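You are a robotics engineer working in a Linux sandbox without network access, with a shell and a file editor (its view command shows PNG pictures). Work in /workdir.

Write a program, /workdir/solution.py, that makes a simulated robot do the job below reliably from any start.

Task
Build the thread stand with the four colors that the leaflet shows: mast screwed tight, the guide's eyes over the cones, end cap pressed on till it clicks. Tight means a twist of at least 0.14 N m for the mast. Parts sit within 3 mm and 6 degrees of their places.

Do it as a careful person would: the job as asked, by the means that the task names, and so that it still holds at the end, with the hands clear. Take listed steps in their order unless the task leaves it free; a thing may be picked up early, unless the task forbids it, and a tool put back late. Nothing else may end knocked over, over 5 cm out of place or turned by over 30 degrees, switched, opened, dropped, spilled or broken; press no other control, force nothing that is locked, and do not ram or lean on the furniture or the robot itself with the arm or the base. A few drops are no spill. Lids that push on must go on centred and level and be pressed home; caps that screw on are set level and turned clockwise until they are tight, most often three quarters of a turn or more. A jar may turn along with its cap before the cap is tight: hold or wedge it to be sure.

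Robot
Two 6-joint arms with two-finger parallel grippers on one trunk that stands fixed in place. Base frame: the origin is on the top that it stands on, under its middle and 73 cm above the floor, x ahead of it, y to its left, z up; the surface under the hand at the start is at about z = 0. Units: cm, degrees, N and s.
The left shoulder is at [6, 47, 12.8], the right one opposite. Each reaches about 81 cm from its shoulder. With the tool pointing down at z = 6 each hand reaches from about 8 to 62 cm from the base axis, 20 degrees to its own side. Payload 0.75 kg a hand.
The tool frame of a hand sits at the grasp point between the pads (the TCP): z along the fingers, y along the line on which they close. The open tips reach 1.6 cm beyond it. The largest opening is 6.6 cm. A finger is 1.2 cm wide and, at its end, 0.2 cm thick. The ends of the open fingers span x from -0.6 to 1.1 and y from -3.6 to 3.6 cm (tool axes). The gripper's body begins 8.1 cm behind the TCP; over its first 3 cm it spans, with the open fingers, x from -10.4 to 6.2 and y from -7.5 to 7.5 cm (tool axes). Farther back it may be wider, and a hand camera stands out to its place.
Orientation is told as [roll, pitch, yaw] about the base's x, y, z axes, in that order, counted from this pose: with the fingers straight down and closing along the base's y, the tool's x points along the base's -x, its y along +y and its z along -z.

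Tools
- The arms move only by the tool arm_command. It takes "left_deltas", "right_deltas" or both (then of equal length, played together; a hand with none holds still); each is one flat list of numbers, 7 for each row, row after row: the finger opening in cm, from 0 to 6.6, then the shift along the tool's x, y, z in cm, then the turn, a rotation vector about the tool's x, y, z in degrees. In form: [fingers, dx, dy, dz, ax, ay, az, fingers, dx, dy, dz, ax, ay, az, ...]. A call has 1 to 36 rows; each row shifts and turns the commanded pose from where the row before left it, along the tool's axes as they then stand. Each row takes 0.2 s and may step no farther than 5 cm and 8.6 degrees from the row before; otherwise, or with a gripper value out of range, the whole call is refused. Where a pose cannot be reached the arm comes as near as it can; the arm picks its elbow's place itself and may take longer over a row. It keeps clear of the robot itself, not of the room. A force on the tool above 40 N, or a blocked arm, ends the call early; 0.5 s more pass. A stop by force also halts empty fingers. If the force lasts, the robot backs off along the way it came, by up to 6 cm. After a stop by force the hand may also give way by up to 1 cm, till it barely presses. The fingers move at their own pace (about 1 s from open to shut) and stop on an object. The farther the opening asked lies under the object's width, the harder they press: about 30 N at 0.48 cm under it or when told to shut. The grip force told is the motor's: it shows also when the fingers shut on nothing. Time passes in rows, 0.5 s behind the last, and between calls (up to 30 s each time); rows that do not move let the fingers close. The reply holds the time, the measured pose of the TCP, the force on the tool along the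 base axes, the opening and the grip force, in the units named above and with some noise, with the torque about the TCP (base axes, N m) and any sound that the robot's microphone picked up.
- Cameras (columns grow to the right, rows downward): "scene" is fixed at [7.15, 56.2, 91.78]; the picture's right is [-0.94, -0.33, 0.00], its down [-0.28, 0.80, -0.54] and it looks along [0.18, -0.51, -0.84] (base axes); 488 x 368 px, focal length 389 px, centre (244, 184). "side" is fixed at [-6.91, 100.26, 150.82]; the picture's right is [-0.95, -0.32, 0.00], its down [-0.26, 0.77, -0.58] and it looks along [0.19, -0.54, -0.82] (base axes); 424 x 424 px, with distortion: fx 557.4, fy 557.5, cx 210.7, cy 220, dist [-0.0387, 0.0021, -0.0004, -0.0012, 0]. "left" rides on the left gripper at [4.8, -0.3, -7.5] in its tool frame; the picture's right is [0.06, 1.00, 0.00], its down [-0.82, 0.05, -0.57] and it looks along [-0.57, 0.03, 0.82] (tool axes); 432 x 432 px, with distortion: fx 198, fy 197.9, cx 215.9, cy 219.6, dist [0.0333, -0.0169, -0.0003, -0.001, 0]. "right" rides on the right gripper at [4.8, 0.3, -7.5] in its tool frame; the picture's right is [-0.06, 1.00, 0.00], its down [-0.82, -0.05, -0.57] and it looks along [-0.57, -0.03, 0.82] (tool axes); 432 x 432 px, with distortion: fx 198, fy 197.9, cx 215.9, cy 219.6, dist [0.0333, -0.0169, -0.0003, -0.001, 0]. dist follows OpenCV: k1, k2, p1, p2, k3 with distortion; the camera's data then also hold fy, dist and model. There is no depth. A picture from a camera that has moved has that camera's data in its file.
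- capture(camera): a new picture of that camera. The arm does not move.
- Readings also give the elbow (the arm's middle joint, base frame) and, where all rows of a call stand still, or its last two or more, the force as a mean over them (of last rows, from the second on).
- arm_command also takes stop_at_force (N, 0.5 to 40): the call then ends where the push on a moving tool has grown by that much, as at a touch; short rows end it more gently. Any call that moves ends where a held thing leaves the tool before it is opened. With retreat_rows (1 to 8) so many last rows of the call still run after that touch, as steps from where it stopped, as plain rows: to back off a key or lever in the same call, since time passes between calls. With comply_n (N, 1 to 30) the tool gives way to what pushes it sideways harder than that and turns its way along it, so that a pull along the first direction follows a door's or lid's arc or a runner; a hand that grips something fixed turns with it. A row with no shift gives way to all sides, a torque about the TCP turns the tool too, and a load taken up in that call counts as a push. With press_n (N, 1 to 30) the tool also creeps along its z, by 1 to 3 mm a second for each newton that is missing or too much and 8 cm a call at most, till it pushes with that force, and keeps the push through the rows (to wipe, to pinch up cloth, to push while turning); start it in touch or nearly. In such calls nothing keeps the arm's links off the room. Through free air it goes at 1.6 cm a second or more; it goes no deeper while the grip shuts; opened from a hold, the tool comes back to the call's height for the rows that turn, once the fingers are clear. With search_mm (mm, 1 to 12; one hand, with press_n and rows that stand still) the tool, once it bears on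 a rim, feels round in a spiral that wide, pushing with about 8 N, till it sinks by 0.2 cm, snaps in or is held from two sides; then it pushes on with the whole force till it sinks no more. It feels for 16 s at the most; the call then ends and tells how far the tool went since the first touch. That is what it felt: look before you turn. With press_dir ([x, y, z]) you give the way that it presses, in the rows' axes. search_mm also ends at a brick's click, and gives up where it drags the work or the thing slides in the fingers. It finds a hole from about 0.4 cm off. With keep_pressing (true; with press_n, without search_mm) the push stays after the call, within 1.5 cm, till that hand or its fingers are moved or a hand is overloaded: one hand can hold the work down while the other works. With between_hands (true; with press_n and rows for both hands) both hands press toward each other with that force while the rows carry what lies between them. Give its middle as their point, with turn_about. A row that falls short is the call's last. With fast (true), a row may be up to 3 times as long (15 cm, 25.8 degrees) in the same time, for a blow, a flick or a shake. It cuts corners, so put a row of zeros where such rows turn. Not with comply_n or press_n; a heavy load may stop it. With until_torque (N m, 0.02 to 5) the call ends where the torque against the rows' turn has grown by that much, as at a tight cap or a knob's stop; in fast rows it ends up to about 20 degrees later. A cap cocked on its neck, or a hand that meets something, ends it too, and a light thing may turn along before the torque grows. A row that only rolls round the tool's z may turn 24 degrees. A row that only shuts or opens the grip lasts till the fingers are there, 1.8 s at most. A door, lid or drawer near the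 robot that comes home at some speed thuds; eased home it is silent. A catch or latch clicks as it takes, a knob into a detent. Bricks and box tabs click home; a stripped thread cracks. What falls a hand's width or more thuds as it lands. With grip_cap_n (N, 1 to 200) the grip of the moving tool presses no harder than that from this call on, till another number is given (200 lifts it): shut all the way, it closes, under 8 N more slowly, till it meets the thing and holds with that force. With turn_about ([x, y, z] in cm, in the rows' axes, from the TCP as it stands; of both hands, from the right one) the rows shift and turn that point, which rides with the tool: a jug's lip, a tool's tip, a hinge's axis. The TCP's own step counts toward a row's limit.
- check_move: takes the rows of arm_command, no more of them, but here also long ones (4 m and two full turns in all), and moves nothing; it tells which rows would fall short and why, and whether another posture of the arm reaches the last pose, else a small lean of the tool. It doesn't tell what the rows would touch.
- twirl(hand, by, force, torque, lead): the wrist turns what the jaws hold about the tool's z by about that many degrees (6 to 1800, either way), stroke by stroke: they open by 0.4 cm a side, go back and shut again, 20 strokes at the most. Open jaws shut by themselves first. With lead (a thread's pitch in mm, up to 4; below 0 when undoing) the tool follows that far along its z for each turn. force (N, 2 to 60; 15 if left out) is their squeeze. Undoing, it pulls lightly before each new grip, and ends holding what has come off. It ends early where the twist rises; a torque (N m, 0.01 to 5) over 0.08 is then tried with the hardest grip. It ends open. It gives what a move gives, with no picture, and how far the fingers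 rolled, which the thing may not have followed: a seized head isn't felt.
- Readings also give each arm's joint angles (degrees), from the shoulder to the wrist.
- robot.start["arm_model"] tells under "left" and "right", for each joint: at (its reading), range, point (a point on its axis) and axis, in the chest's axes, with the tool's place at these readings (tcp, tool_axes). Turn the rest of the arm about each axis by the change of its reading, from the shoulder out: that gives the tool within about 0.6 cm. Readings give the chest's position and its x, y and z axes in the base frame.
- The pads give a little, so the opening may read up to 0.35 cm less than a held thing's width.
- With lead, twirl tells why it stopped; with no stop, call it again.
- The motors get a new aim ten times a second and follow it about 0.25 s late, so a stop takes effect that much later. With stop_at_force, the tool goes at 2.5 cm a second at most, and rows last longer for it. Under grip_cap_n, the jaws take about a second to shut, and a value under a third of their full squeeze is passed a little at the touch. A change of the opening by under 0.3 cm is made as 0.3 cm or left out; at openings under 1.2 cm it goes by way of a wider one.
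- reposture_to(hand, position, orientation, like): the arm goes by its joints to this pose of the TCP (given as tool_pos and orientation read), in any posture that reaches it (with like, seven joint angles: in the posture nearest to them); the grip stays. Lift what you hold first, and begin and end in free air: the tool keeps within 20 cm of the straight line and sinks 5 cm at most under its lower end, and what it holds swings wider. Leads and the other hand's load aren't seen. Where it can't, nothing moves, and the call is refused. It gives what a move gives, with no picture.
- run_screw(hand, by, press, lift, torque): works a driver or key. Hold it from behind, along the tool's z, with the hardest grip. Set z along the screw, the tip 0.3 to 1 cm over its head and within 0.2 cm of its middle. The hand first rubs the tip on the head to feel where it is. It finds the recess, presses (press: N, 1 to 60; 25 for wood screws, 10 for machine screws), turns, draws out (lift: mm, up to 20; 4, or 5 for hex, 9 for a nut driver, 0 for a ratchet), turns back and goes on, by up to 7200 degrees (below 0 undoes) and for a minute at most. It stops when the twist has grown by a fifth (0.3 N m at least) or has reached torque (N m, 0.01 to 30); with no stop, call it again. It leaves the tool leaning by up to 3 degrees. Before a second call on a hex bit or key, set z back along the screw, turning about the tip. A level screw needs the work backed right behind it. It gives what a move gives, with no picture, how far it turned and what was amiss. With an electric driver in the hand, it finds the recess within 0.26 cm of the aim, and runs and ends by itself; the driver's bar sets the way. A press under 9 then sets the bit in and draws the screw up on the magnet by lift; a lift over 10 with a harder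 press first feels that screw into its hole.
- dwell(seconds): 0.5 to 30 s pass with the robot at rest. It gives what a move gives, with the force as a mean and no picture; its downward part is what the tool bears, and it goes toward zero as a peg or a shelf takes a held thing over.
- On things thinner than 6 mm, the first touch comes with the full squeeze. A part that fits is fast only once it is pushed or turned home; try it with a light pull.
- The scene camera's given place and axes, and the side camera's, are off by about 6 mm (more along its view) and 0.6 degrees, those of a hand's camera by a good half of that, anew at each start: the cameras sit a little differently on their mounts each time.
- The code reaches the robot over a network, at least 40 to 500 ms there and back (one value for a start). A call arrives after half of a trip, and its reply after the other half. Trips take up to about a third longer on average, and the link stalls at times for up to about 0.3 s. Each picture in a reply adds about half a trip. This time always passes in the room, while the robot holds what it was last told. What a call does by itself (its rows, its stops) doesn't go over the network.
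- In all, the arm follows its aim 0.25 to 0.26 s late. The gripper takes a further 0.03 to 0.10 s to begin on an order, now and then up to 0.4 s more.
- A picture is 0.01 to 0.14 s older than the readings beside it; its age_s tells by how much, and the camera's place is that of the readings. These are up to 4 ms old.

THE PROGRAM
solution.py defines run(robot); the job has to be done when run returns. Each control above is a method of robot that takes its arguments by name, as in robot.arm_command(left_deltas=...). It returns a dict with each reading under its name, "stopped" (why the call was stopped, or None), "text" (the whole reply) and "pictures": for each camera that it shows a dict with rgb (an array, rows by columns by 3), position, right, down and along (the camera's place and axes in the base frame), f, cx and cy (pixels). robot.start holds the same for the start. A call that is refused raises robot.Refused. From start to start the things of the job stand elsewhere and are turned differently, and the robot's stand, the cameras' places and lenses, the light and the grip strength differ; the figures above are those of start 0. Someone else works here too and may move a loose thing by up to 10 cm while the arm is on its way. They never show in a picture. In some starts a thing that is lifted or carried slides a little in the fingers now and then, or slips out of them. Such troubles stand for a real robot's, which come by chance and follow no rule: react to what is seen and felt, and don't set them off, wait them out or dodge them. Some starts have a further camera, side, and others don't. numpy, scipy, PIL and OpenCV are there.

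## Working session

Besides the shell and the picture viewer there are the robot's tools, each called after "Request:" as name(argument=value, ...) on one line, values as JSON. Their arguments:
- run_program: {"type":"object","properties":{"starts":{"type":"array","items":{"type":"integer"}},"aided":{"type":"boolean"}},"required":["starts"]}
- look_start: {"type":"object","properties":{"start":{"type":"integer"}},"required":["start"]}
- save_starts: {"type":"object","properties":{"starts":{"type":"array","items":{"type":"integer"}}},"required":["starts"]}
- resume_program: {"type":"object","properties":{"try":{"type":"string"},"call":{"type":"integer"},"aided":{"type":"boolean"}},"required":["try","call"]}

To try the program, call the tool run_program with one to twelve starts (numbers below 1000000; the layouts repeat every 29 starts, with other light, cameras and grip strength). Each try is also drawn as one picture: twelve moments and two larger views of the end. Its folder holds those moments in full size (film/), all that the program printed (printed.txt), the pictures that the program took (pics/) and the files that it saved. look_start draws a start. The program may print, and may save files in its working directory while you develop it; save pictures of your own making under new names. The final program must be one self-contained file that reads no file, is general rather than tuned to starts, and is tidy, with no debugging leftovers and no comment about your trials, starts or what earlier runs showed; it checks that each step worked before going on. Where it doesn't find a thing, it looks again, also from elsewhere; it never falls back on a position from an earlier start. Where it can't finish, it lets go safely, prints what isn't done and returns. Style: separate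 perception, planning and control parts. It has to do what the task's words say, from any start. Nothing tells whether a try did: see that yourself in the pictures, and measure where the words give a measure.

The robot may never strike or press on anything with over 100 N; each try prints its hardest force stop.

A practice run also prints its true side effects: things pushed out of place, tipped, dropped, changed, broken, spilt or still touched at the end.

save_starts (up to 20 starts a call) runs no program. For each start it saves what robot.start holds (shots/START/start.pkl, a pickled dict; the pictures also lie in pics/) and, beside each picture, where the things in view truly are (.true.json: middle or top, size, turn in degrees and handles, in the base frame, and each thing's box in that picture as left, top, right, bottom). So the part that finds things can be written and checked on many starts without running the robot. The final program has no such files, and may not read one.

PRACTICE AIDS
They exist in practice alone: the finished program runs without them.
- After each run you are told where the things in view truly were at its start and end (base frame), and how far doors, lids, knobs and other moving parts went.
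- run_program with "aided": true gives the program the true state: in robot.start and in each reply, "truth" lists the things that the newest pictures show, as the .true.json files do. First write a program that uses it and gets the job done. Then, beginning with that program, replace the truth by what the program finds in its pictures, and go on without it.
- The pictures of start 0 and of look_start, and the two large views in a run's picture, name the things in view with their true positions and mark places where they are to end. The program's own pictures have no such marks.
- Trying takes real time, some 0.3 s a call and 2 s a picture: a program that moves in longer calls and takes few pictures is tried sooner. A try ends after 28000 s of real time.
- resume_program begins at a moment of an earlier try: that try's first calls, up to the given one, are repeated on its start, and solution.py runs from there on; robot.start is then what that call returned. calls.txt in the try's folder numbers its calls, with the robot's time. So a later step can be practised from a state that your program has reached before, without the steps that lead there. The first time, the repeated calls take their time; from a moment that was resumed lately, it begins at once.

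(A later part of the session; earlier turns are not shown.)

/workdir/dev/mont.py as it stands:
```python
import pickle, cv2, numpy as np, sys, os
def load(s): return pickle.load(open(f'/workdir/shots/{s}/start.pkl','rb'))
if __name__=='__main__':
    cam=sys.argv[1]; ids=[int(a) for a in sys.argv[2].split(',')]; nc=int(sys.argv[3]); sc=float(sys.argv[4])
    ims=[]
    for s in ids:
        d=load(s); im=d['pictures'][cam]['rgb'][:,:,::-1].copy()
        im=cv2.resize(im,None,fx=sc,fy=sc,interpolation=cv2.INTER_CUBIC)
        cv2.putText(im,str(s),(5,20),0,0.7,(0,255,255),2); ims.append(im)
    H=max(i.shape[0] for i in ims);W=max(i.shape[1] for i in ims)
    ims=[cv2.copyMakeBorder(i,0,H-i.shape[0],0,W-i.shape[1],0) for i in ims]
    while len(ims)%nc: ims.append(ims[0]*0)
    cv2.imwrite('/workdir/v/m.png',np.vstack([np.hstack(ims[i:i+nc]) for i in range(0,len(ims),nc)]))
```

View /workdir/v/m1.png

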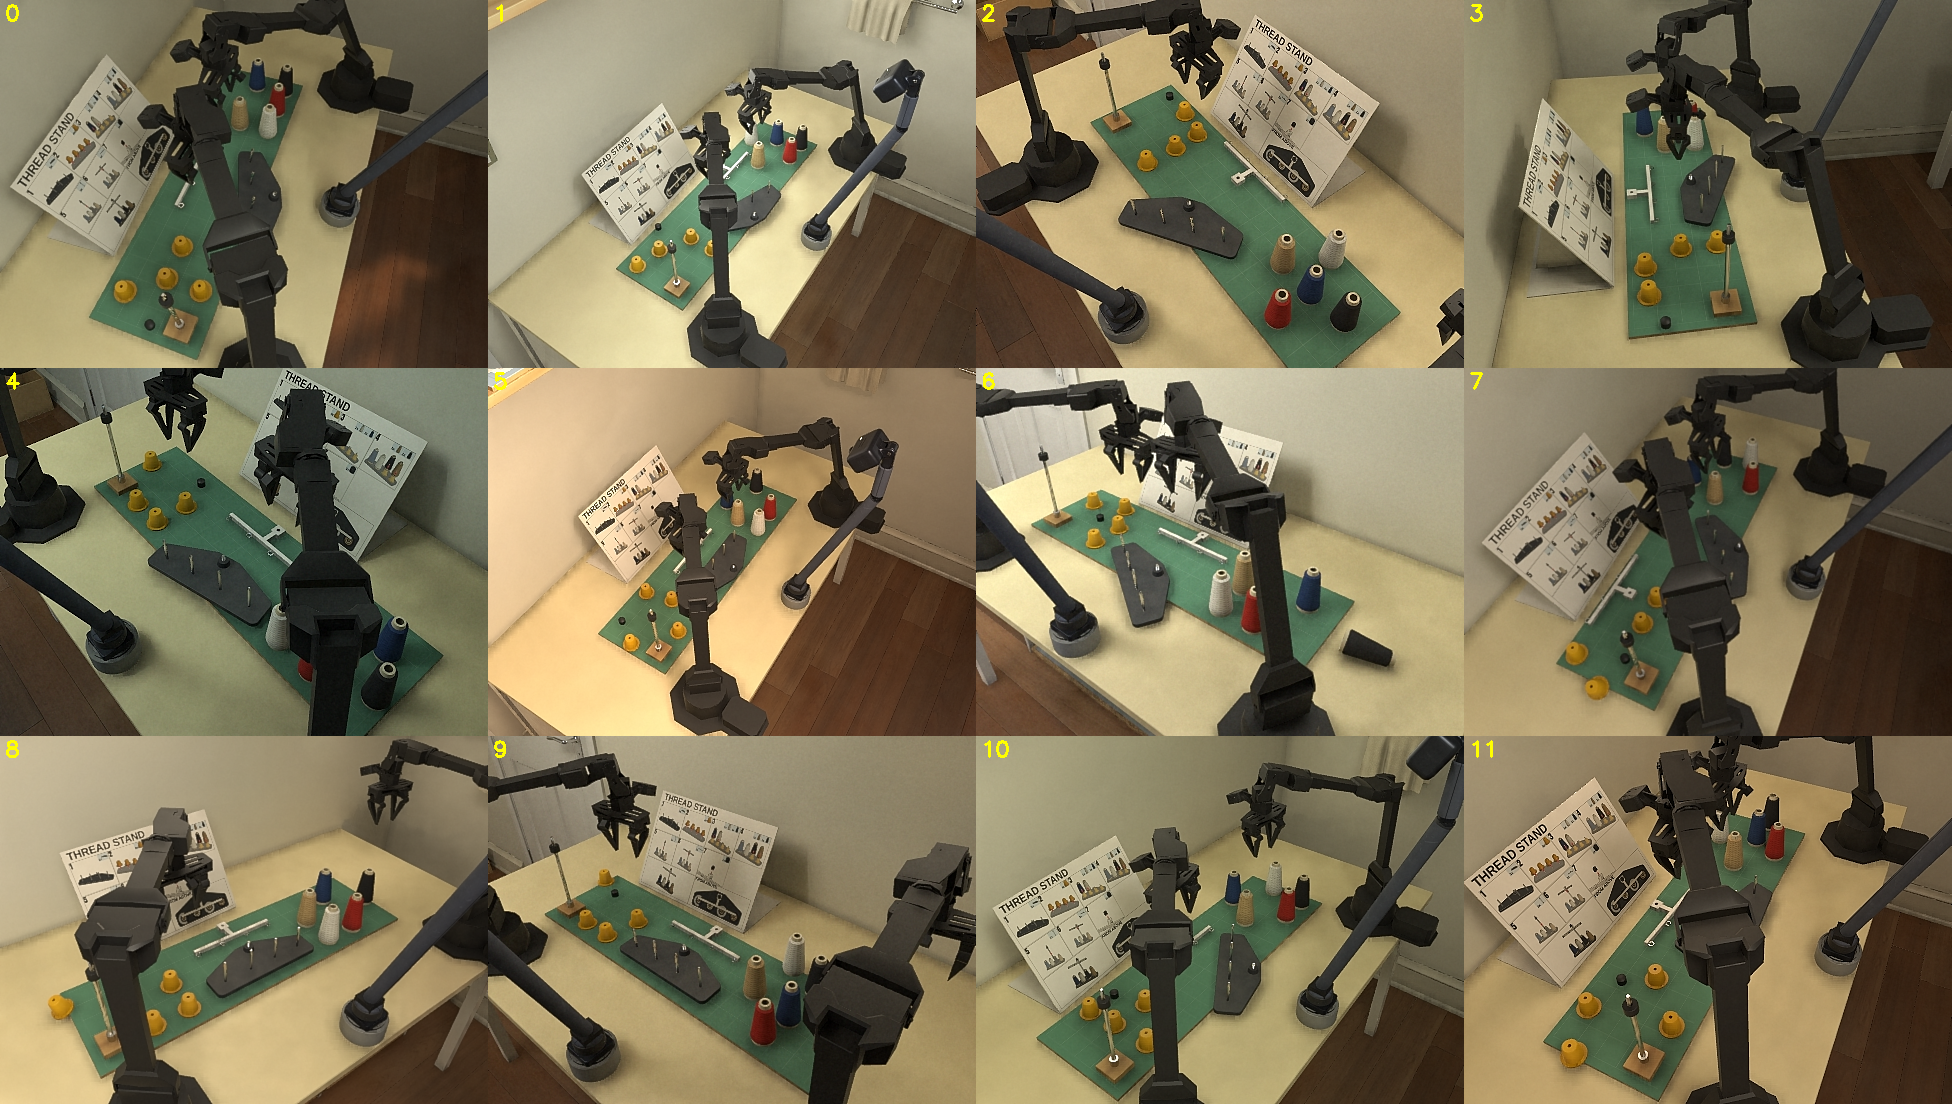

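View /workdir/v/m2.png

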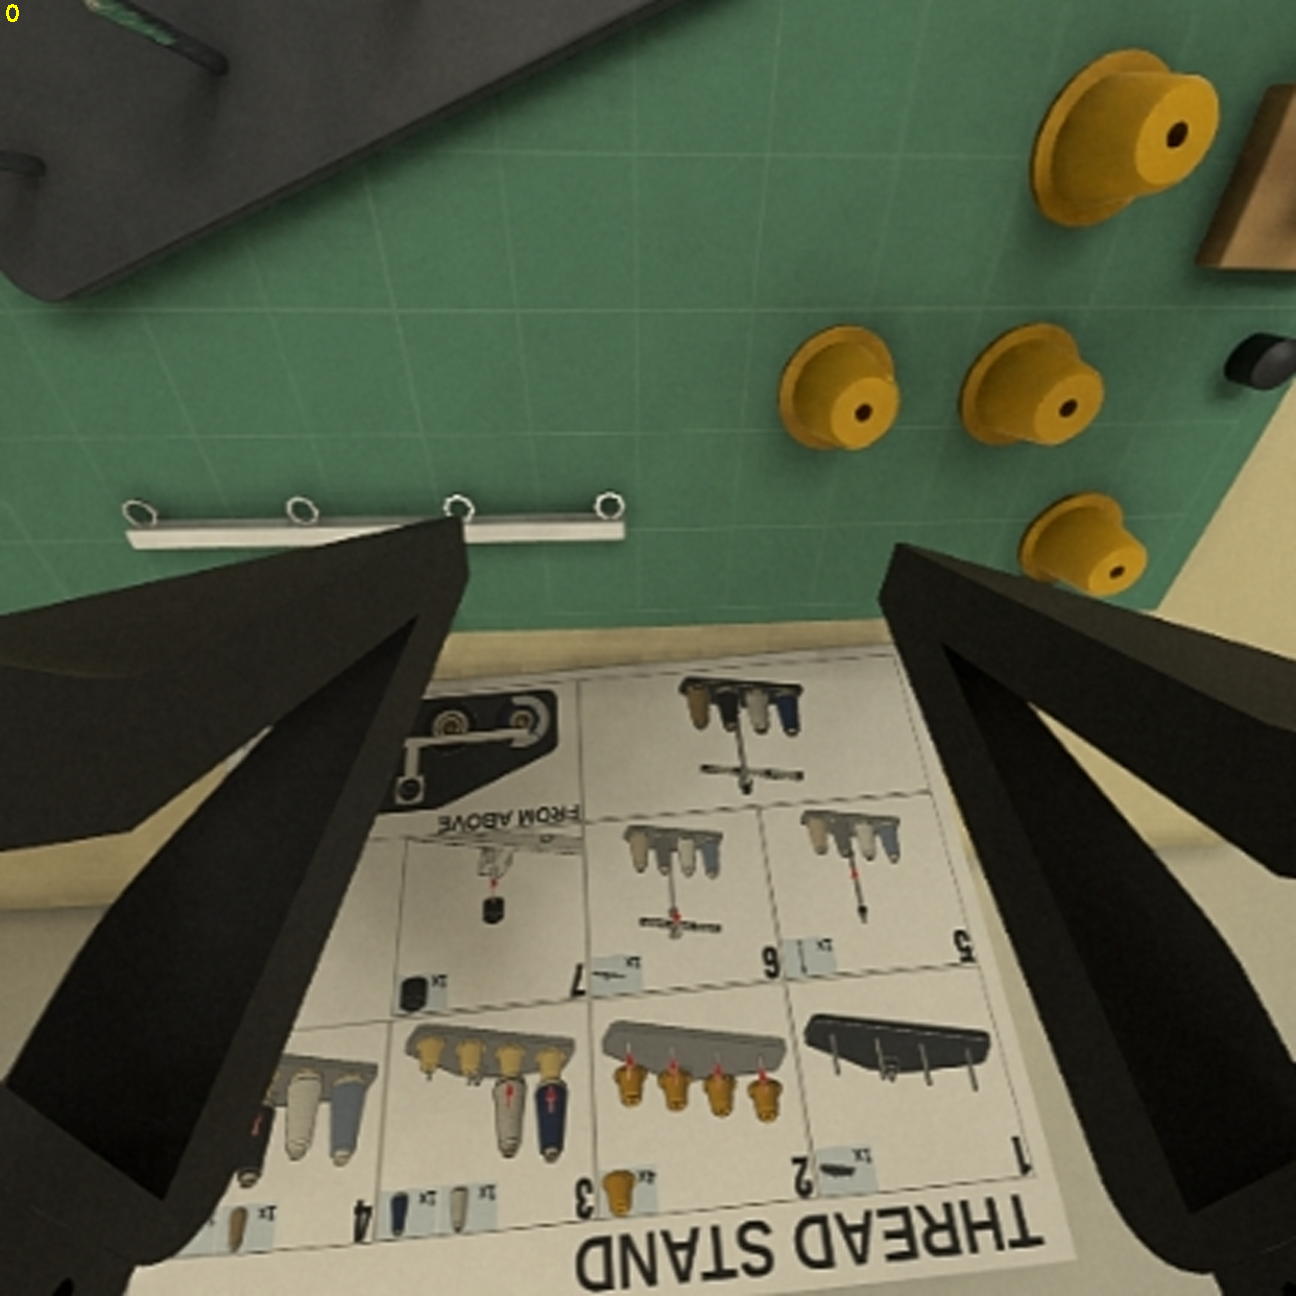

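```bash
cd /workdir; cat > dev/truth.py <<'E'
import json,glob,pickle
def truth(s):
    T={}
    for f in glob.glob(f'/workdir/shots/{s}/pics/*.true.json'):
        for t in json.load(open(f))['things']: T[(t['name'],tuple(t['centre']))]=t
    return [T[k] for k in sorted(T)]
if __name__=='__main__':
  for s in range(40):
    T=truth(s)
    if not T: continue
    sh={'cone holder':'H','cone stand base':'BASE','end cap':'cap','green work board':'brd','thread guide':'G','peg block':'peg'}
    o=[]
    for t in T:
        n=sh.get(t['name'],t['name'].replace(' thread cone',''))
        if n=='peg': continue
        c=t['centre']
        x=f"{n}({c[0]:.0f},{c[1]:.0f}"
        if n in('BASE','G','leaflet','mast'): x+=f",y{t['yaw']:.0f}"
        if t['tilt']: x+=f",TILT{t['tilt']}"
        o.append(x+')')
    print(s,' '.join(o))
E
python3 dev/truth.py
```

```text
0 beige(35,-20) black(26,-38) blue(35,-37) H(26,33) H(35,24) H(35,33) H(43,39) BASE(21,4,y110,TILT6) cap(34,44) brd(34,2) leaflet(61,11,y-86) mast(27,42,y-90) red(26,-28) G(43,2,y-90) white(26,-20)
1 beige(35,-20) black(26,-38) blue(35,-35) H(26,24) H(35,24) H(40,34) H(42,43) BASE(25,4,y70) cap(47,27) brd(34,2) leaflet(61,16,y-87) mast(27,42,y-90) red(26,-28) G(44,-10,y-90) white(44,-30)
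2 beige(35,-10) black(37,-27) blue(35,-18) H(26,34) H(35,34) H(42,35) H(44,43) BASE(23,13,y-57,TILT3) cap(44,52) brd(34,12) leaflet(61,20,y-89) mast(27,52,y-90) red(26,-18) G(44,16,y90) white(45,-15)
3 beige(35,-24) black(34,-56,TILT96) blue(41,-34) H(26,19) H(35,19) H(43,32) H(44,24) BASE(26,-3,y-113) cap(40,40) brd(34,-3) leaflet(61,7,y-90) mast(27,37,y-90) red(26,-34) G(43,-3,y-90) white(26,-24)
4 beige(35,-20) black(31,-40) blue(40,-35) H(26,24) H(26,33) H(35,24) H(38,44) BASE(26,1,y-76) cap(43,28) brd(34,2) leaflet(64,5,y-90) mast(27,42,y-90) red(26,-28) G(43,2,y-90) white(26,-20)
5 beige(35,-20) black(38,-39) blue(43,-25) H(26,33) H(35,24) H(36,44) H(44,26) BASE(27,2,y92) cap(44,40) brd(34,2) leaflet(63,5,y-89) mast(27,42,y-90) red(26,-28) G(43,2,y-90) white(26,-20)
6 beige(35,-20) black(34,-52,TILT96) blue(39,-35) H(26,24) H(35,24) H(40,40) H(43,30) BASE(22,2,y-123,TILT4) cap(35,32) brd(34,2) leaflet(60,11,y-90) mast(27,42,y-90) red(26,-28) G(43,2,y-90) white(26,-20)
7 beige(36,-20) black(40,-38) blue(46,-25) H(34,29) H(34,21) H(35,48,TILT15) H(44,43) BASE(23,-0,y130,TILT2) cap(33,39) brd(35,2) leaflet(62,15,y-85) mast(27,41,y-89) red(27,-29) G(44,23,y91) white(31,-40)
8 beige(35,-14) black(33,-36) blue(40,-26) H(26,29) H(26,38) H(35,29) H(43,53,TILT15) BASE(30,7,y-90) cap(45,38) brd(34,7) leaflet(62,19,y-87) mast(27,47,y-90) red(26,-24) G(43,7,y-90) white(26,-14)
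9 beige(35,-14) black(44,-26) blue(33,-25) H(26,29) H(26,38) H(35,27) H(43,51) BASE(30,7,y-90) cap(40,43) brd(34,7) leaflet(60,23,y-88) mast(27,47,y-90) red(26,-24) G(43,7,y-90) white(47,-17)
10 beige(35,-20) black(26,-38) blue(44,-26) H(26,33) H(35,24) H(36,33) H(44,34) BASE(23,0,y123,TILT2) cap(43,27) brd(34,2) leaflet(61,19,y-85) mast(27,42,y-90) red(26,-28) G(43,2,y-90) white(37,-39)
11 beige(35,-20) black(32,-42) blue(33,-32) H(26,33) H(35,24) H(40,47) H(44,37) BASE(26,2,y72) cap(42,28) brd(34,2) leaflet(63,14,y-90) mast(27,42,y-90) red(26,-28) G(43,5,y-93) white(44,-29)
12 beige(34,-18) black(39,-38) blue(38,-28) H(26,24) H(36,22) H(42,43) H(46,25) BASE(30,2,y-90) cap(47,33) brd(34,2) leaflet(62,6,y-93) mast(27,42,y-90) red(26,-28) G(43,2,y-90) white(26,-20)
13 beige(35,-20) black(46,-25) blue(33,-51,TILT96) H(35,33) H(35,24) H(35,42) H(45,40) BASE(26,3,y89) cap(44,31) brd(34,2) leaflet(63,9,y-89) mast(27,42,y-90) red(26,-28) G(43,2,y-90) white(26,-20)
14 beige(35,-20) black(33,-51,TILT96) blue(35,-31) H(26,24) H(35,24) H(43,46) H(45,35) BASE(25,1,y100) cap(36,44) brd(34,2) leaflet(62,11,y-87) mast(27,42,y-90) red(26,-28) G(40,-0,y92) white(45,-25)
15 beige(35,-10) black(26,-28) blue(43,-17) H(26,34) H(26,43) H(35,34) H(45,53) BASE(23,11,y-118,TILT4) cap(44,47) brd(34,12) leaflet(60,25,y-90) mast(27,52,y-90) red(26,-18) G(43,12,y-90) white(34,-31)
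16 beige(35,-20) black(38,-29) blue(39,-38) H(26,24) H(35,24) H(36,44) H(43,38) BASE(30,2,y-90) cap(43,49,TILT86) brd(34,2) leaflet(63,17,y-88) mast(27,42,y-90) red(26,-28) G(43,2,y-90) white(26,-20)
17 beige(36,-19) black(27,-37) blue(37,-37) H(27,24) H(35,32) H(35,24) H(46,32) BASE(20,1,y56,TILT4) cap(39,39) brd(35,2) leaflet(62,17,y-88) mast(28,42,y-90) red(27,-28) G(44,2,y-90) white(27,-19)
18 beige(35,-20) black(37,-40) blue(45,-26) H(26,24) H(35,24) H(35,33) H(43,32) BASE(30,2,y-90) cap(42,39) brd(34,2) leaflet(63,15,y-89) mast(27,42,y-90) red(26,-28) G(43,2,y-90) white(26,-20)
19 beige(35,-20) black(47,-21) blue(32,-42) H(35,24) H(35,33) H(42,38) H(43,31) BASE(23,2,y84) cap(40,48,TILT30) brd(34,2) leaflet(62,13,y-91) mast(27,42,y-90) red(26,-28) G(36,3,y91) white(43,-31)
20 beige(35,-20) black(36,-36) blue(35,-28) H(35,24) H(40,48,TILT15) H(42,30) H(45,37) BASE(30,2,y-90) cap(34,32) brd(34,2) leaflet(62,16,y-88) mast(27,42,y-90) red(26,-28) G(44,5,y-96) white(26,-20)
21 beige(35,-24) black(39,-37) blue(44,-28) H(26,19) H(35,17) H(39,28) H(45,37) BASE(30,-3,y-90) cap(33,40) brd(34,-3) leaflet(61,11,y-90) mast(27,37,y-90) red(26,-34) G(44,-4,y96) white(26,-24)
23 beige(35,-10) black(42,-14) blue(36,-28) H(27,42) H(34,8) H(43,51) H(47,40) BASE(23,14,y92) cap(36,56) brd(35,12) leaflet(62,16,y-93) mast(28,51,y-90) red(26,-19) G(44,11,y-90) white(26,-10)
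24 beige(35,-20) black(38,-30) blue(44,-22) H(26,33) H(36,22) H(36,48,TILT16) H(44,37) BASE(30,2,y-90) cap(43,44) brd(34,2) leaflet(64,17,y-90) mast(27,42,y-90) red(26,-28) G(44,-1,y-97) white(26,-20)
25 beige(35,-24) black(35,-44) blue(45,-26) H(26,19) H(26,28) H(35,19) H(46,32) BASE(30,-3,y-90) cap(45,38) brd(34,-3) leaflet(62,12,y-89) mast(27,37,y-90) red(26,-34) G(43,-3,y-90) white(26,-24)
26 beige(35,-14) black(35,-33) blue(44,-19) H(26,29) H(26,38) H(35,29) H(41,45) BASE(24,9,y115,TILT3) cap(46,35) brd(34,7) leaflet(62,22,y-87) mast(27,47,y-102) red(26,-24) G(43,7,y-90) white(26,-14)
27 beige(35,-20) black(46,-22) blue(33,-38) H(26,24) H(26,33) H(35,24) H(41,33) BASE(30,2,y-90) cap(21,18) brd(34,2) leaflet(62,22,y-93) mast(27,42,y-90) red(26,-28) G(43,2,y-90) white(26,-20)
28 beige(35,-20) black(39,-38) blue(35,-28) H(35,24) H(35,40) H(43,36) H(44,27) BASE(30,2,y-90) cap(24,50) brd(34,2) leaflet(60,18,y-89) mast(27,42,y-90) red(26,-28) G(43,2,y-90) white(43,-26)
29 beige(35,-20) black(26,-38) blue(35,-37) H(26,33) H(35,24) H(35,33) H(43,39) BASE(21,4,y110,TILT6) cap(34,44) brd(34,2) leaflet(61,11,y-86) mast(27,42,y-90) red(26,-28) G(43,2,y-90) white(26,-20)
30 beige(35,-20) black(26,-38) blue(35,-35) H(26,24) H(35,24) H(40,34) H(42,43) BASE(25,4,y70) cap(47,27) brd(34,2) leaflet(61,16,y-87) mast(27,42,y-90) red(26,-28) G(44,-10,y-90) white(44,-30)
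31 beige(35,-10) black(37,-27) blue(35,-18) H(26,34) H(35,34) H(42,35) H(44,43) BASE(23,13,y-57,TILT3) cap(44,52) brd(34,12) leaflet(61,20,y-89) mast(27,52,y-90) red(26,-18) G(44,16,y90) white(45,-15)
32 beige(35,-24) black(34,-56,TILT96) blue(41,-34) H(26,19) H(35,19) H(43,32) H(44,24) BASE(26,-3,y-113) cap(40,40) brd(34,-3) leaflet(61,7,y-90) mast(27,37,y-90) red(26,-34) G(43,-3,y-90) white(26,-24)
33 beige(35,-20) black(31,-40) blue(40,-35) H(26,24) H(26,33) H(35,24) H(38,44) BASE(26,1,y-76) cap(43,28) brd(34,2) leaflet(64,5,y-90) mast(27,42,y-90) red(26,-28) G(43,2,y-90) white(26,-20)
34 beige(35,-20) black(38,-39) blue(43,-25) H(26,33) H(35,24) H(36,44) H(44,26) BASE(27,2,y92) cap(44,40) brd(34,2) leaflet(63,5,y-89) mast(27,42,y-90) red(26,-28) G(43,2,y-90) white(26,-20)
35 beige(35,-20) black(34,-52,TILT96) blue(39,-35) H(26,24) H(35,24) H(40,40) H(43,30) BASE(22,2,y-123,TILT4) cap(35,32) brd(34,2) leaflet(60,11,y-90) mast(27,42,y-90) red(26,-28) G(43,2,y-90) white(26,-20)
36 beige(36,-20) black(40,-38) blue(46,-25) H(34,29) H(34,21) H(35,48,TILT15) H(44,43) BASE(23,-0,y130,TILT2) cap(33,39) brd(35,2) leaflet(62,15,y-85) mast(27,41,y-89) red(27,-29) G(44,23,y91) white(31,-40)
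37 beige(35,-14) black(33,-36) blue(40,-26) H(26,29) H(26,38) H(35,29) H(43,53,TILT15) BASE(30,7,y-90) cap(45,38) brd(34,7) leaflet(62,19,y-87) mast(27,47,y-107) red(26,-24) G(43,7,y-90) white(26,-14)
38 beige(35,-14) black(44,-26) blue(33,-25) H(26,29) H(26,38) H(35,27) H(43,51) BASE(30,7,y-90) cap(40,43) brd(34,7) leaflet(60,23,y-88) mast(27,47,y-90) red(26,-24) G(43,7,y-90) white(47,-17)
39 beige(35,-20) black(26,-38) blue(44,-26) H(26,33) H(35,24) H(36,33) H(44,34) BASE(23,0,y123,TILT2) cap(43,27) brd(34,2) leaflet(61,19,y-85) mast(27,42,y-120) red(26,-28) G(43,2,y-90) white(37,-39)
```

```bash
cd /workdir; cat > dev/leaf0.py <<'E'
import sys; sys.path.insert(0,'/workdir/dev')
from mont import *
ims=[]
for s in [0,1,2,3,4,5,6,7,8,9,10,11,12,13,14,15]:
    d=load(s); im=d['pictures']['left']['rgb'][::-1,::-1,::-1][:250].copy()
    cv2.putText(im,str(s),(5,20),0,0.7,(0,255,255),2); ims.append(im)
cv2.imwrite('/workdir/v/m.png',np.vstack([np.hstack(ims[i:i+4]) for i in range(0,len(ims),4)]))
E
python3 dev/leaf0.py
```

```text
(no output)
```

View /workdir/v/m.png

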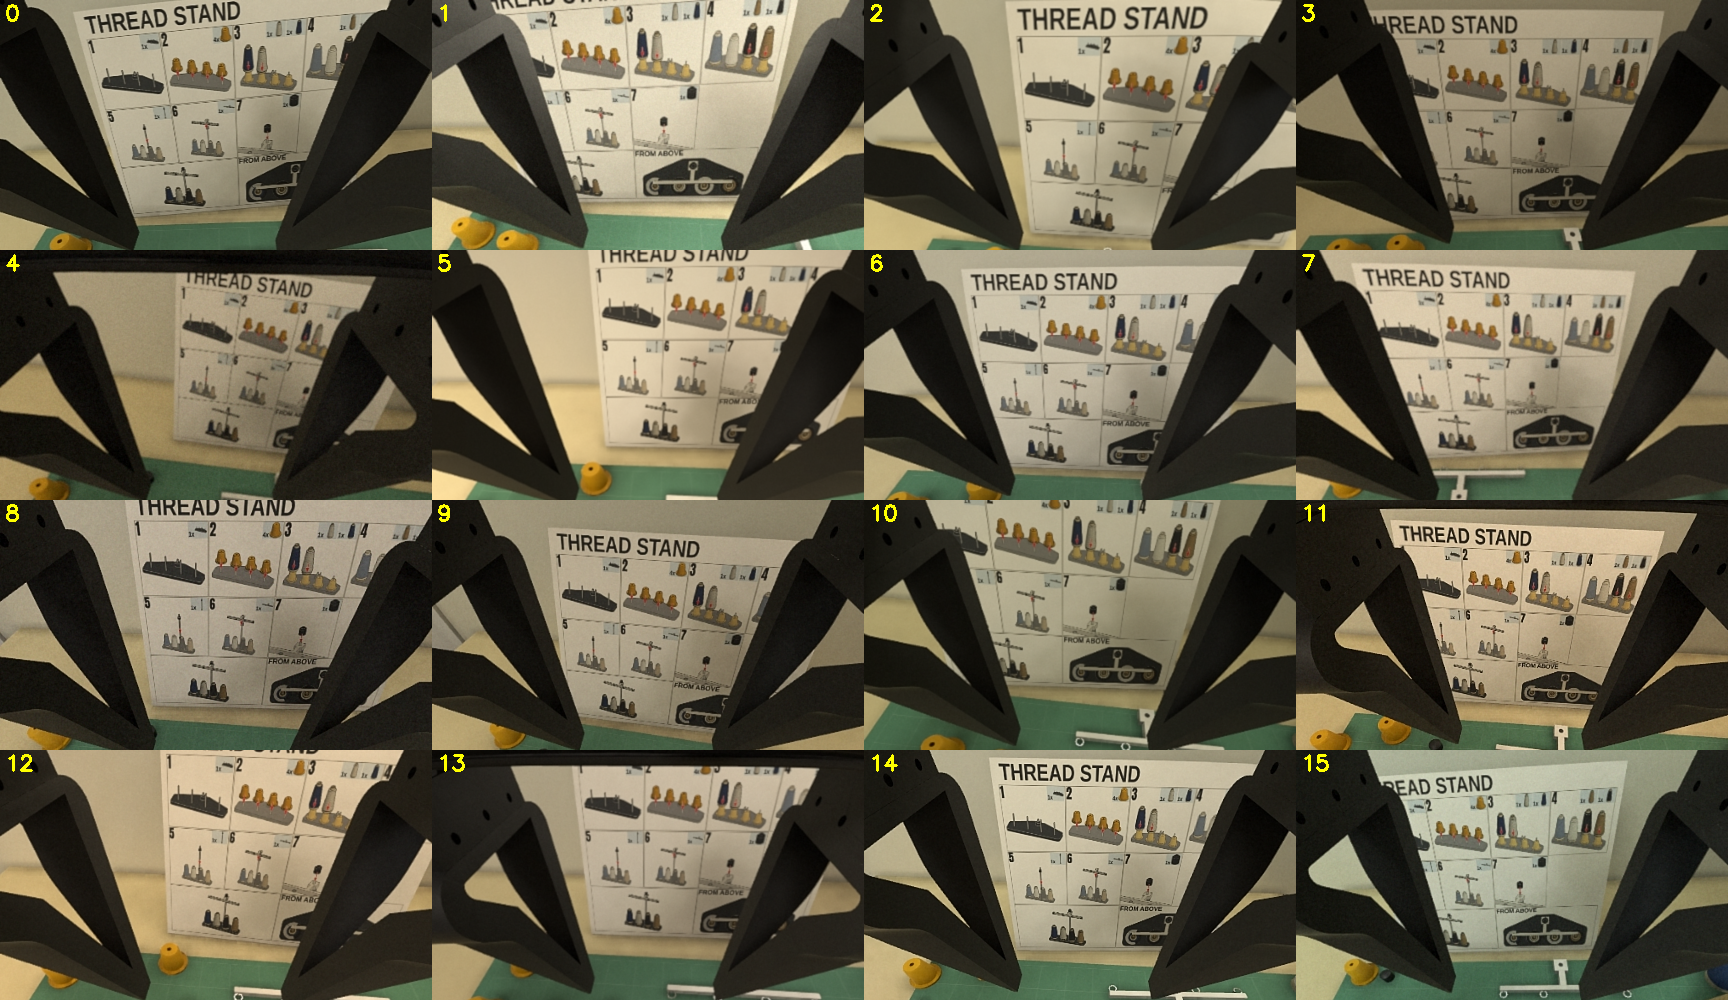

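```bash
cd /workdir; cat > solution.py <<'E'
import numpy as np, time, pickle
from scipy.spatial.transform import Rotation as Rot
R0=np.diag([-1.,1,-1])
def ori2R(o): return Rot.from_euler('xyz',o,degrees=True).as_matrix()@R0
LOG=[]
class A:
    def __init__(s,robot):
        s.r=robot; s.last=robot.start
        s.cmd={h:(np.array(s.last[h+'_tool_pos'],float),ori2R(s.last[h+'_orientation'])) for h in('left','right')}
    def go(s,h,p,R,g=6.6,**k):
        p0,Ra=s.cmd[h]; p=np.array(p,float)
        rv=Rot.from_matrix(Ra.T@R).as_rotvec()
        n=int(max(1,np.ceil(np.linalg.norm(p-p0)/2.5),np.ceil(np.degrees(np.linalg.norm(rv))/8)))
        rows=[];Rc=Ra
        for i in range(n):
            rows+=[g,*(Rc.T@(p-p0)/n),*np.degrees(rv/n)]
            Rc=Rc@Rot.from_rotvec(rv/n).as_matrix()
        t=time.time()
        s.last=s.r.arm_command(**{h+'_deltas':[float(x) for x in rows]},**k)
        s.cmd[h]=(p,R)
        print('go',h,p,'->',s.last[h+'_tool_pos'],s.last[h+'_orientation'],s.last[h+'_contact_force'],s.last['stopped'],list(s.last['pictures']),round(time.time()-t,2),s.last['clock'])
        LOG.append(s.last)
    def cap(s,c):
        t=time.time()
        r=s.r.capture(camera=c); LOG.append(r); print('cap',c,list(r.keys()),round(time.time()-t,2))
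def run(robot):
    a=A(robot)
    print([x for x in dir(robot) if not x.startswith('_')])
    a.go('right',[35,-30,28],ori2R([0,0,0]))
    print(a.last['text'])
    a.go('left',[34,14,24],ori2R([0,0,0]))
    a.cap('left'); print(LOG[-1]['text'])
    a.go('left',[42,11,24],ori2R([0,-15,0])); a.cap('left')
    a.go('left',[46,6,20],ori2R([0,-15,0])); a.cap('left')
    a.go('left',[46,18,20],ori2R([0,-15,0])); a.cap('left')
    a.go('left',[40,2,14],ori2R([0,0,0])); a.cap('left')
    a.go('left',[28,4,16],ori2R([0,0,0])); a.cap('left')
    a.go('left',[22,4,15],ori2R([0,0,0])); a.cap('left')
    a.go('left',[20,4,15],ori2R([0,0,90])); a.cap('left')
    a.go('left',[28,14,30],ori2R([0,0,0]))
    a.go('left',[27,41.8,29],ori2R([0,0,0])); a.cap('left')
    a.go('left',[24,41.8,29],ori2R([0,0,0])); a.cap('left')
    a.cap('scene')
    pickle.dump(LOG,open('log.pkl','wb'))
E
```

```text
(no output)
```

Request:
run_program(starts=[0])

```text
start 0: the program ran to its end; ended at 26 s after 23 calls; force stops 0; side effects: none; picture: runs/003_start0/film.png
truly, at the start (base frame, cm): cone stand base middle [20.6, 3.8, 4.6], turned 110.0 degrees; cone holder middle [42.8, 38.9, 3.0], turned 33.0 degrees; cone holder middle [26.0, 32.8, 3.0], turned -90.0 degrees; cone holder middle [34.8, 24.0, 3.0], turned -90.0 degrees; cone holder middle [34.8, 32.8, 3.0], turned -90.0 degrees; blue thread cone middle [35.3, -37.1, 6.1], turned -91.0 degrees; white thread cone middle [26.0, -19.5, 6.1], turned -90.0 degrees; black thread cone middle [26.0, -37.5, 6.1], turned -90.0 degrees; beige thread cone middle [35.0, -19.5, 6.1], turned -90.0 degrees; thread guide middle [43.2, 2.0, 1.6], turned -90.0 degrees; mast middle [27.0, 41.8, 13.8], turned -90.0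 degrees; end cap middle [33.7, 43.9, 1.9], turned 61.0 degrees; green work board middle [34.5, 2.0, 0.5], turned -90.0 degrees; red thread cone middle [26.0, -28.5, 6.1], turned -90.0 degrees; leaflet middle [60.9, 11.4, 13.3], turned -86.0 degrees; peg block middle [27.0, 41.8, 2.5], turned -90.0 degrees
truly, at the end (base frame, cm): cone stand base middle [20.6, 3.8, 4.6], turned 110.0 degrees; cone holder middle [42.8, 38.9, 3.0], turned 33.0 degrees; cone holder middle [26.0, 32.8, 3.0], turned -90.0 degrees; cone holder middle [34.8, 24.0, 3.0], turned -90.0 degrees; cone holder middle [34.8, 32.8, 3.0], turned -90.0 degrees; blue thread cone middle [35.3, -37.1, 6.1], turned -91.0 degrees; white thread cone middle [26.0, -19.5, 6.1], turned -90.0 degrees; black thread cone middle [26.0, -37.5, 6.1], turned -90.0 degrees; beige thread cone middle [35.0, -19.5, 6.1], turned -90.0 degrees; thread guide middle [43.2, 2.0, 1.6], turned -90.0 degrees; mast middle [27.0, 41.8, 13.8], turned -90.0 degrees; end cap middle [33.7, 43.9, 1.9], turned 61.0 degrees; red thread cone middle [26.0, -28.5, 6.1], turned -90.0 degrees; peg block middle [27.0, 41.8, 2.5], turned -90.0 degrees; green work board middle [34.5, 2.0, 0.5], turned -90.0 degrees
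 [0.1, 0.2, -0.2] [6.7, 2.4, 2.9] None [] 1.9 2.6
clock: 2.6
left_tool_pos: [32.32, 14.06, 23.79]
left_orientation: [0.7, 0.5, -0.4]
left_contact_force: [0.1, -0.9, 1.8]
left_torque: [-0.04, 0.07, -0.02]
left_opening: 6.61
left_gripper_force: 0.1
left_joint angles: [51.4, 13.2, 0.0, 70.9, 0.0, 96.8, 50.9]
left_elbow: [13.89, 37.09, 40.69]
right_tool_pos: [35.41, -29.92, 27.7]
right_orientation: [0.1, 0.2, -0.2]
right_contact_force: [6.7, 2.4, 2.9]
right_torque: [0.02, -0.14, -0.07]
right_opening: 6.61
right_gripper_force: 0.0
right_joint angles: [30.0, -2.9, 0.0, 84.1, 0.3, 99.0, 30.2]
right_elbow: [9.8, -44.81, 43.12]
right joints allow a turn about the tool's z of: [140.0, -200.0]
chest position: [0.01, -0.01, 12.8]
chest axes: [[1.0, 0.0, 0.0], [0.0, 1.0, 0.0], [0.0, 0.0, 1.0]]
go left [34. 14. 24.] -> [33.89, 14.03, 24.18] [-0.1, 0.0, 0.1] [-4.7, 4.9, -4.2] None [] 0.68 3.5
cap left ['stopped', 'text', 'taken', 'pictures'] 0.77
taken
go left [42. 11. 24.] -> [41.55, 10.97, 24.15] [0.0, -14.6, -0.1] [-5.7, 6.8, -2.9] None [] 1.16 5.1
cap left ['stopped', 'text', 'taken', 'pictures'] 1.02
go left [46.  6. 20.] -> [45.93, 5.92, 20.16] [-0.2, -14.9, -0.1] [-8.0, 9.4, -4.5] None [] 1.23 6.8
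cap left ['stopped', 'text', 'taken', 'pictures'] 0.83
go left [46. 18. 20.] -> [46.25, 17.8, 19.25] [0.4, -14.2, 0.0] [7.8, -6.6, 2.2] None [] 1.25 8.6
cap left ['stopped', 'text', 'taken', 'pictures'] 0.77
go left [40.  2. 14.] -> [40.08, 2.13, 13.93] [0.3, -0.1, -0.1] [-6.6, 9.3, -2.7] None [] 1.73 11.1
cap left ['stopped', 'text', 'taken', 'pictures'] 0.93
go left [28.  4. 16.] -> [28.17, 3.78, 15.17] [0.9, 0.1, -0.2] [5.0, -9.7, 2.3] None [] 1.31 12.9
cap left ['stopped', 'text', 'taken', 'pictures'] 0.73
go left [22.  4. 15.] -> [22.14, 3.8, 14.35] [0.9, 0.0, -0.1] [3.6, -9.0, 1.0] None [] 0.96 14.4
cap left ['stopped', 'text', 'taken', 'pictures'] 0.56
go left [20.  4. 15.] -> [20.25, 3.94, 14.25] [0.0, -1.1, 90.0] [2.8, -10.4, 0.5] None [] 2.21 17.6
cap left ['stopped', 'text', 'taken', 'pictures'] 0.87
go left [28. 14. 30.] -> [28.07, 13.8, 29.22] [1.0, 0.3, 0.1] [0.0, -0.2, -3.6] None [] 1.9 20.9
go left [27.  41.8 29. ] -> [27.13, 41.89, 29.04] [-0.4, -0.3, 0.1] [4.1, -1.5, 2.8] None [] 1.8 23.9
cap left ['stopped', 'text', 'taken', 'pictures'] 1.12
go left [24.  41.8 29. ] -> [24.11, 41.92, 29.12] [-0.5, -0.5, 0.1] [4.3, -0.6, 1.9] None [] 0.85 25.2
cap left ['stopped', 'text', 'taken', 'pictures'] 0.83
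cap scene ['stopped', 'text', 'taken', 'pictures'] 0.61
```

```bash
cd /workdir; ls runs/003_start0 runs/003_start0/*; cat runs/003_start0/printed.txt | head -8; cat runs/003_start0/calls.txt | cut -c1-200 | head -8
cat > dev/grid.py <<'E'
import cv2, numpy as np, sys
def grid(ims,nc,path,sc=1,labels=None):
    out=[]
    for i,im in enumerate(ims):
        if isinstance(im,str): 
            lab=im.split('/')[-1][:-4]; im=cv2.imread(im)
        else: lab=str(i)
        if labels: lab=str(labels[i])
        if sc!=1: im=cv2.resize(im,None,fx=sc,fy=sc,interpolation=cv2.INTER_CUBIC)
        im=np.ascontiguousarray(im)
        cv2.putText(im,lab,(5,16),0,0.55,(0,255,255),1); out.append(im)
    H=max(i.shape[0] for i in out);W=max(i.shape[1] for i in out)
    out=[cv2.copyMakeBorder(i,0,H-i.shape[0],0,W-i.shape[1],0) for i in out]
    while len(out)%nc: out.append(out[0]*0)
    cv2.imwrite(path,np.vstack([np.hstack(out[i:i+nc]) for i in range(0,len(out),nc)]))
if __name__=='__main__':
    grid(sys.argv[3:],int(sys.argv[1]),'/workdir/v/m.png',float(sys.argv[2]))
E
python3 dev/grid.py 4 1.1 $(ls runs/003_start0/pics/*left.png | tail -10)
```

```text
runs/003_start0/calls.txt
runs/003_start0/film.png
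runs/003_start0/log.pkl
runs/003_start0/printed.txt
runs/003_start0/solution.py

runs/003_start0:
calls.txt
film
film.png
log.pkl
pics
printed.txt
solution.py

runs/003_start0/film:
00_0s.png
01_5s.png
02_5s.png
03_11s.png
04_11s.png
05_18s.png
06_18s.png
07_24s.png
08_24s.png
09_26s.png
10_26s.png
11_26s.png

runs/003_start0/pics:
000_left.json
000_left.png
000_right.json
000_right.png
000_scene.json
000_scene.png
000_side.json
000_side.png
003_left.json
003_left.png
006_left.json
006_left.png
008_left.json
008_left.png
010_left.json
010_left.png
013_left.json
013_left.png
015_left.json
015_left.png
017_left.json
017_left.png
020_left.json
020_left.png
024_left.json
024_left.png
026_left.json
026_left.png
027_scene.json
027_scene.png
['Refused', 'start']
go right [ 35. -30.  28.] -> [35.41, -29.92, 27.7] [0.1, 0.2, -0.2] [6.7, 2.4, 2.9] None [] 1.9 2.6
clock: 2.6
left_tool_pos: [32.32, 14.06, 23.79]
left_orientation: [0.7, 0.5, -0.4]
left_contact_force: [0.1, -0.9, 1.8]
left_torque: [-0.04, 0.07, -0.02]
left_opening: 6.61
1 2.6 s arm_command
2 3.5 s arm_command
3 3.6 s capture
4 5.1 s arm_command
5 5.2 s capture
6 6.8 s arm_command
7 6.9 s capture
8 8.6 s arm_command
```

View /workdir/v/m.png

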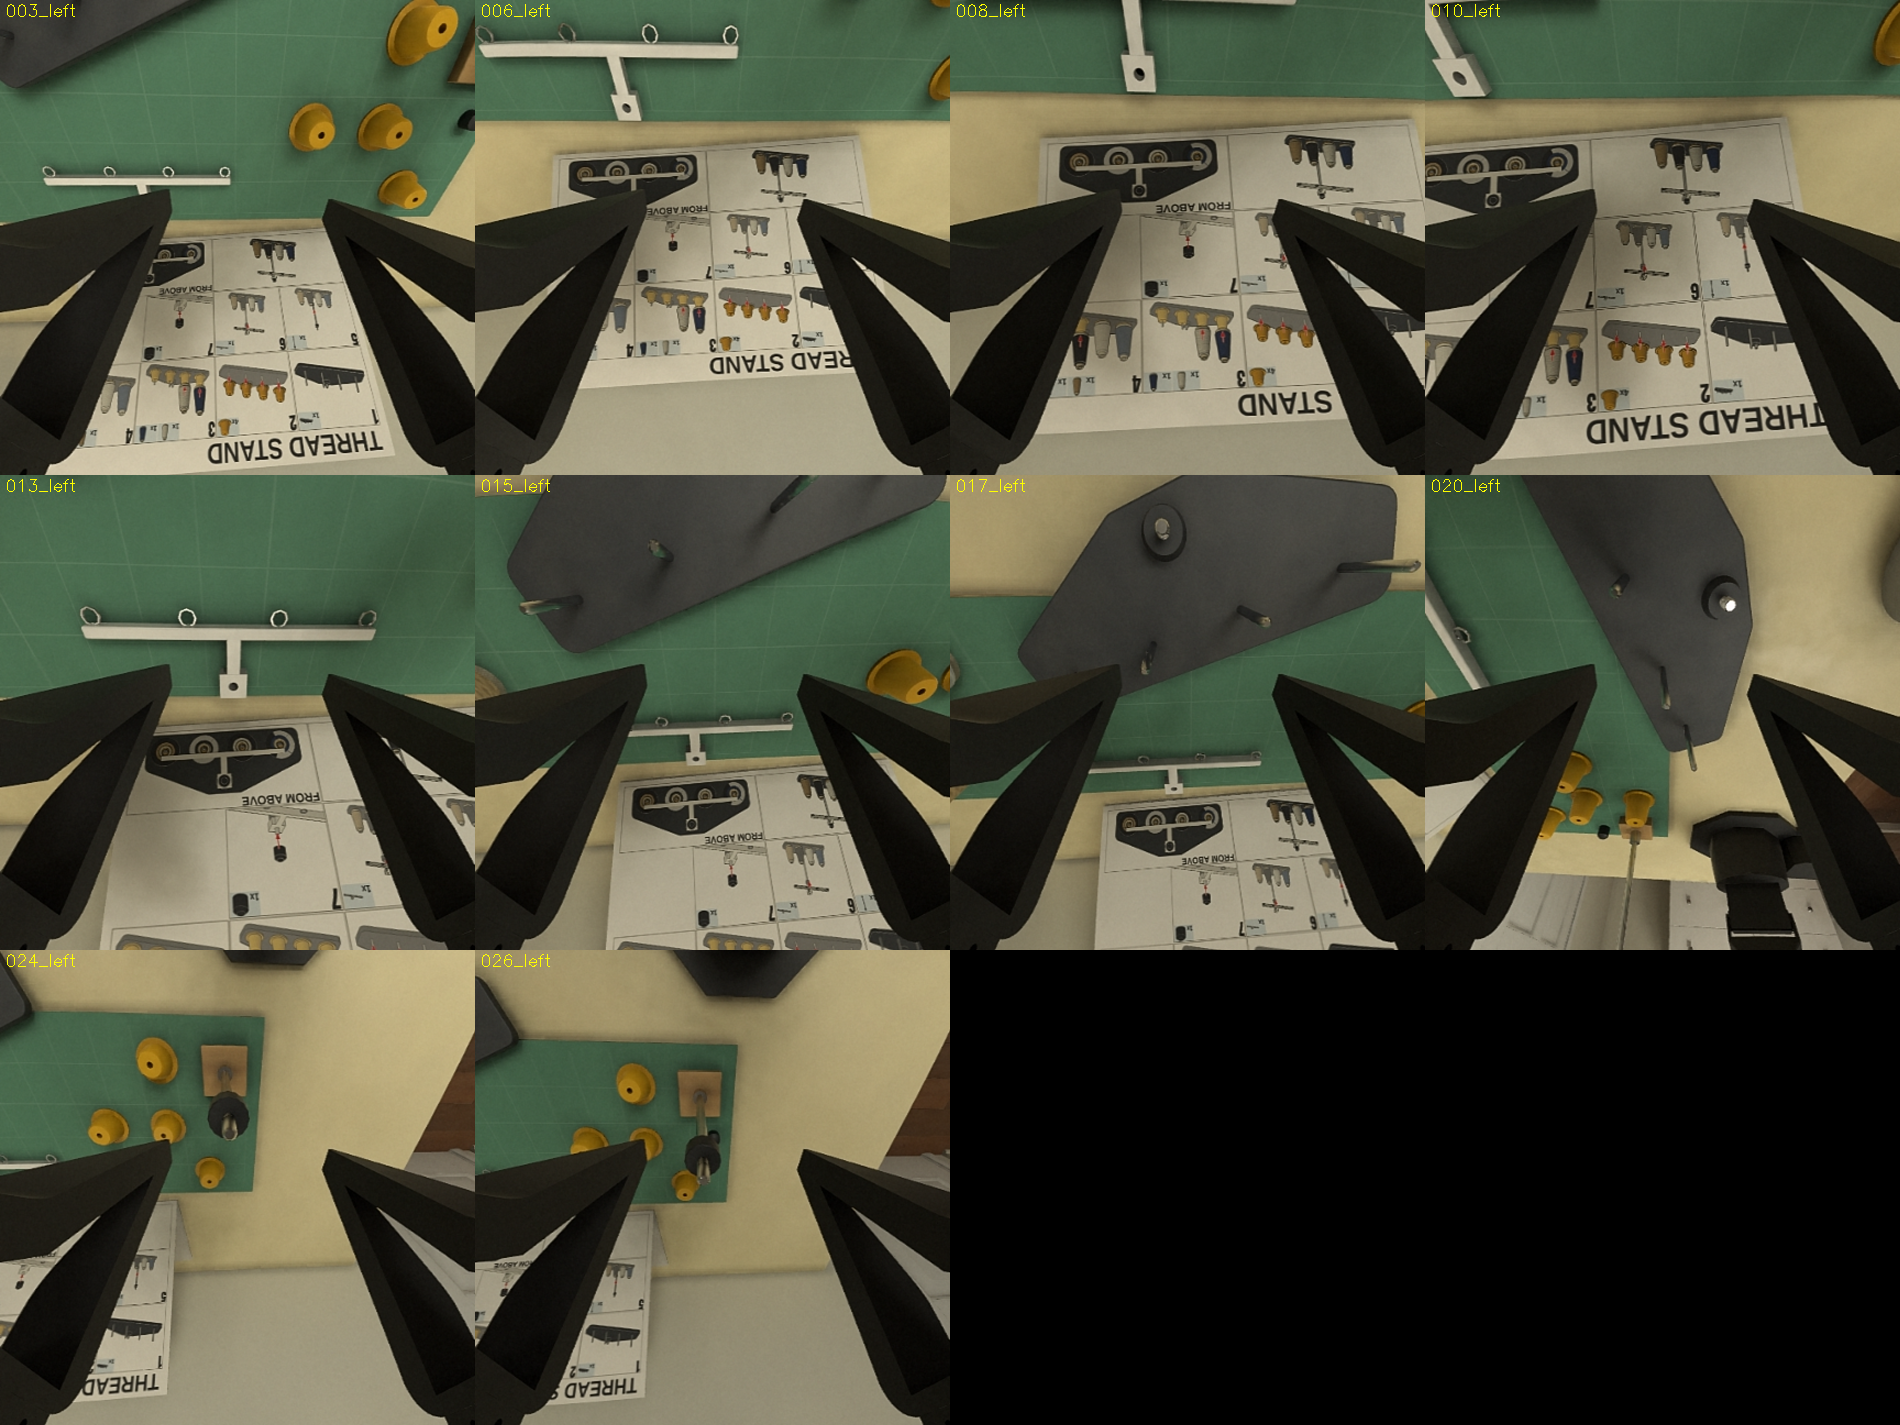

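```bash
cd /workdir; cat > dev/probe_lib.py <<'E'
import numpy as np, time, pickle
from scipy.spatial.transform import Rotation as Rot
R0=np.diag([-1.,1,-1])
def ori2R(o): return Rot.from_euler('xyz',o,degrees=True).as_matrix()@R0
def tool(yaw,tilt=0,roll=0): return Rot.from_euler('xyz',[roll,-tilt,yaw],degrees=True).as_matrix()@R0
LOG=[]
class A:
    def __init__(s,robot):
        s.r=robot; s.last=robot.start
        s.cmd={h:(np.array(s.last[h+'_tool_pos'],float),ori2R(s.last[h+'_orientation'])) for h in('left','right')}
        LOG.append(dict(kind='start',r=robot.start))
    def go(s,h,p,R,g=6.6,step=3.0,still=0,**k):
        p0,Ra=s.cmd[h]; p=np.array(p,float)
        rv=Rot.from_matrix(Ra.T@R).as_rotvec()
        n=int(max(1,np.ceil(np.linalg.norm(p-p0)/step),np.ceil(np.degrees(np.linalg.norm(rv))/8)))
        rows=[];Rc=Ra
        for i in range(n):
            rows+=[g,*(Rc.T@(p-p0)/n),*np.degrees(rv/n)]
            Rc=Rc@Rot.from_rotvec(rv/n).as_matrix()
        rows+=[g,0,0,0,0,0,0]*still
        s.last=s.r.arm_command(**{h+'_deltas':[float(x) for x in rows]},**k)
        s.cmd[h]=(p,R)
        L=s.last
        print('go',h,np.round(p,2),'->',L[h+'_tool_pos'],L[h+'_orientation'],'F',L[h+'_contact_force'],'g',L[h+'_opening'],L[h+'_gripper_force'],L['stopped'],L['clock'])
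        LOG.append(dict(kind='go',h=h,p=p,R=R,r=L))
        return L
    def cap(s,c):
        r=s.r.capture(camera=c); LOG.append(dict(kind='cap',c=c,r=r,state=s.last)); return r
def save(): pickle.dump(LOG,open('log.pkl','wb'))
E
cat dev/probe_lib.py > solution.py; cat >> solution.py <<'E'
def run(robot):
    a=A(robot)
    rng=np.random.default_rng(1)
    for h,sg,o in(('left',1,'right'),('right',-1,'left')):
        a.go(o,[38,-sg*30,30],tool(0))
        for i in range(36):
            for _ in range(100):
                p=np.array([rng.uniform(24,40),sg*rng.uniform(-6,24),rng.uniform(17,27)])
                d=p[:2]-[6,sg*47]; az=np.degrees(np.arctan2(d[1],d[0]))
                tilt=rng.choice([0,0,15,30]); yaw=az+rng.uniform(-25,25) if tilt else az+sg*rng.uniform(-30,100)
                R=tool(yaw,tilt); w=p-20*R[:,2]
                if np.linalg.norm(w-[6,sg*47,12.8])<58: break
            a.go(h,p,R,still=1); a.cap(h)
            if i%6==0:
                a.go(h,p+rng.normal(size=3)*0.8,R,still=1); a.cap(h)
                a.go(h,p,tool(yaw+rng.choice([-10,10]),tilt),still=1); a.go(h,p,R,still=1); a.cap(h)
    save()
E
```

```text
(no output)
```

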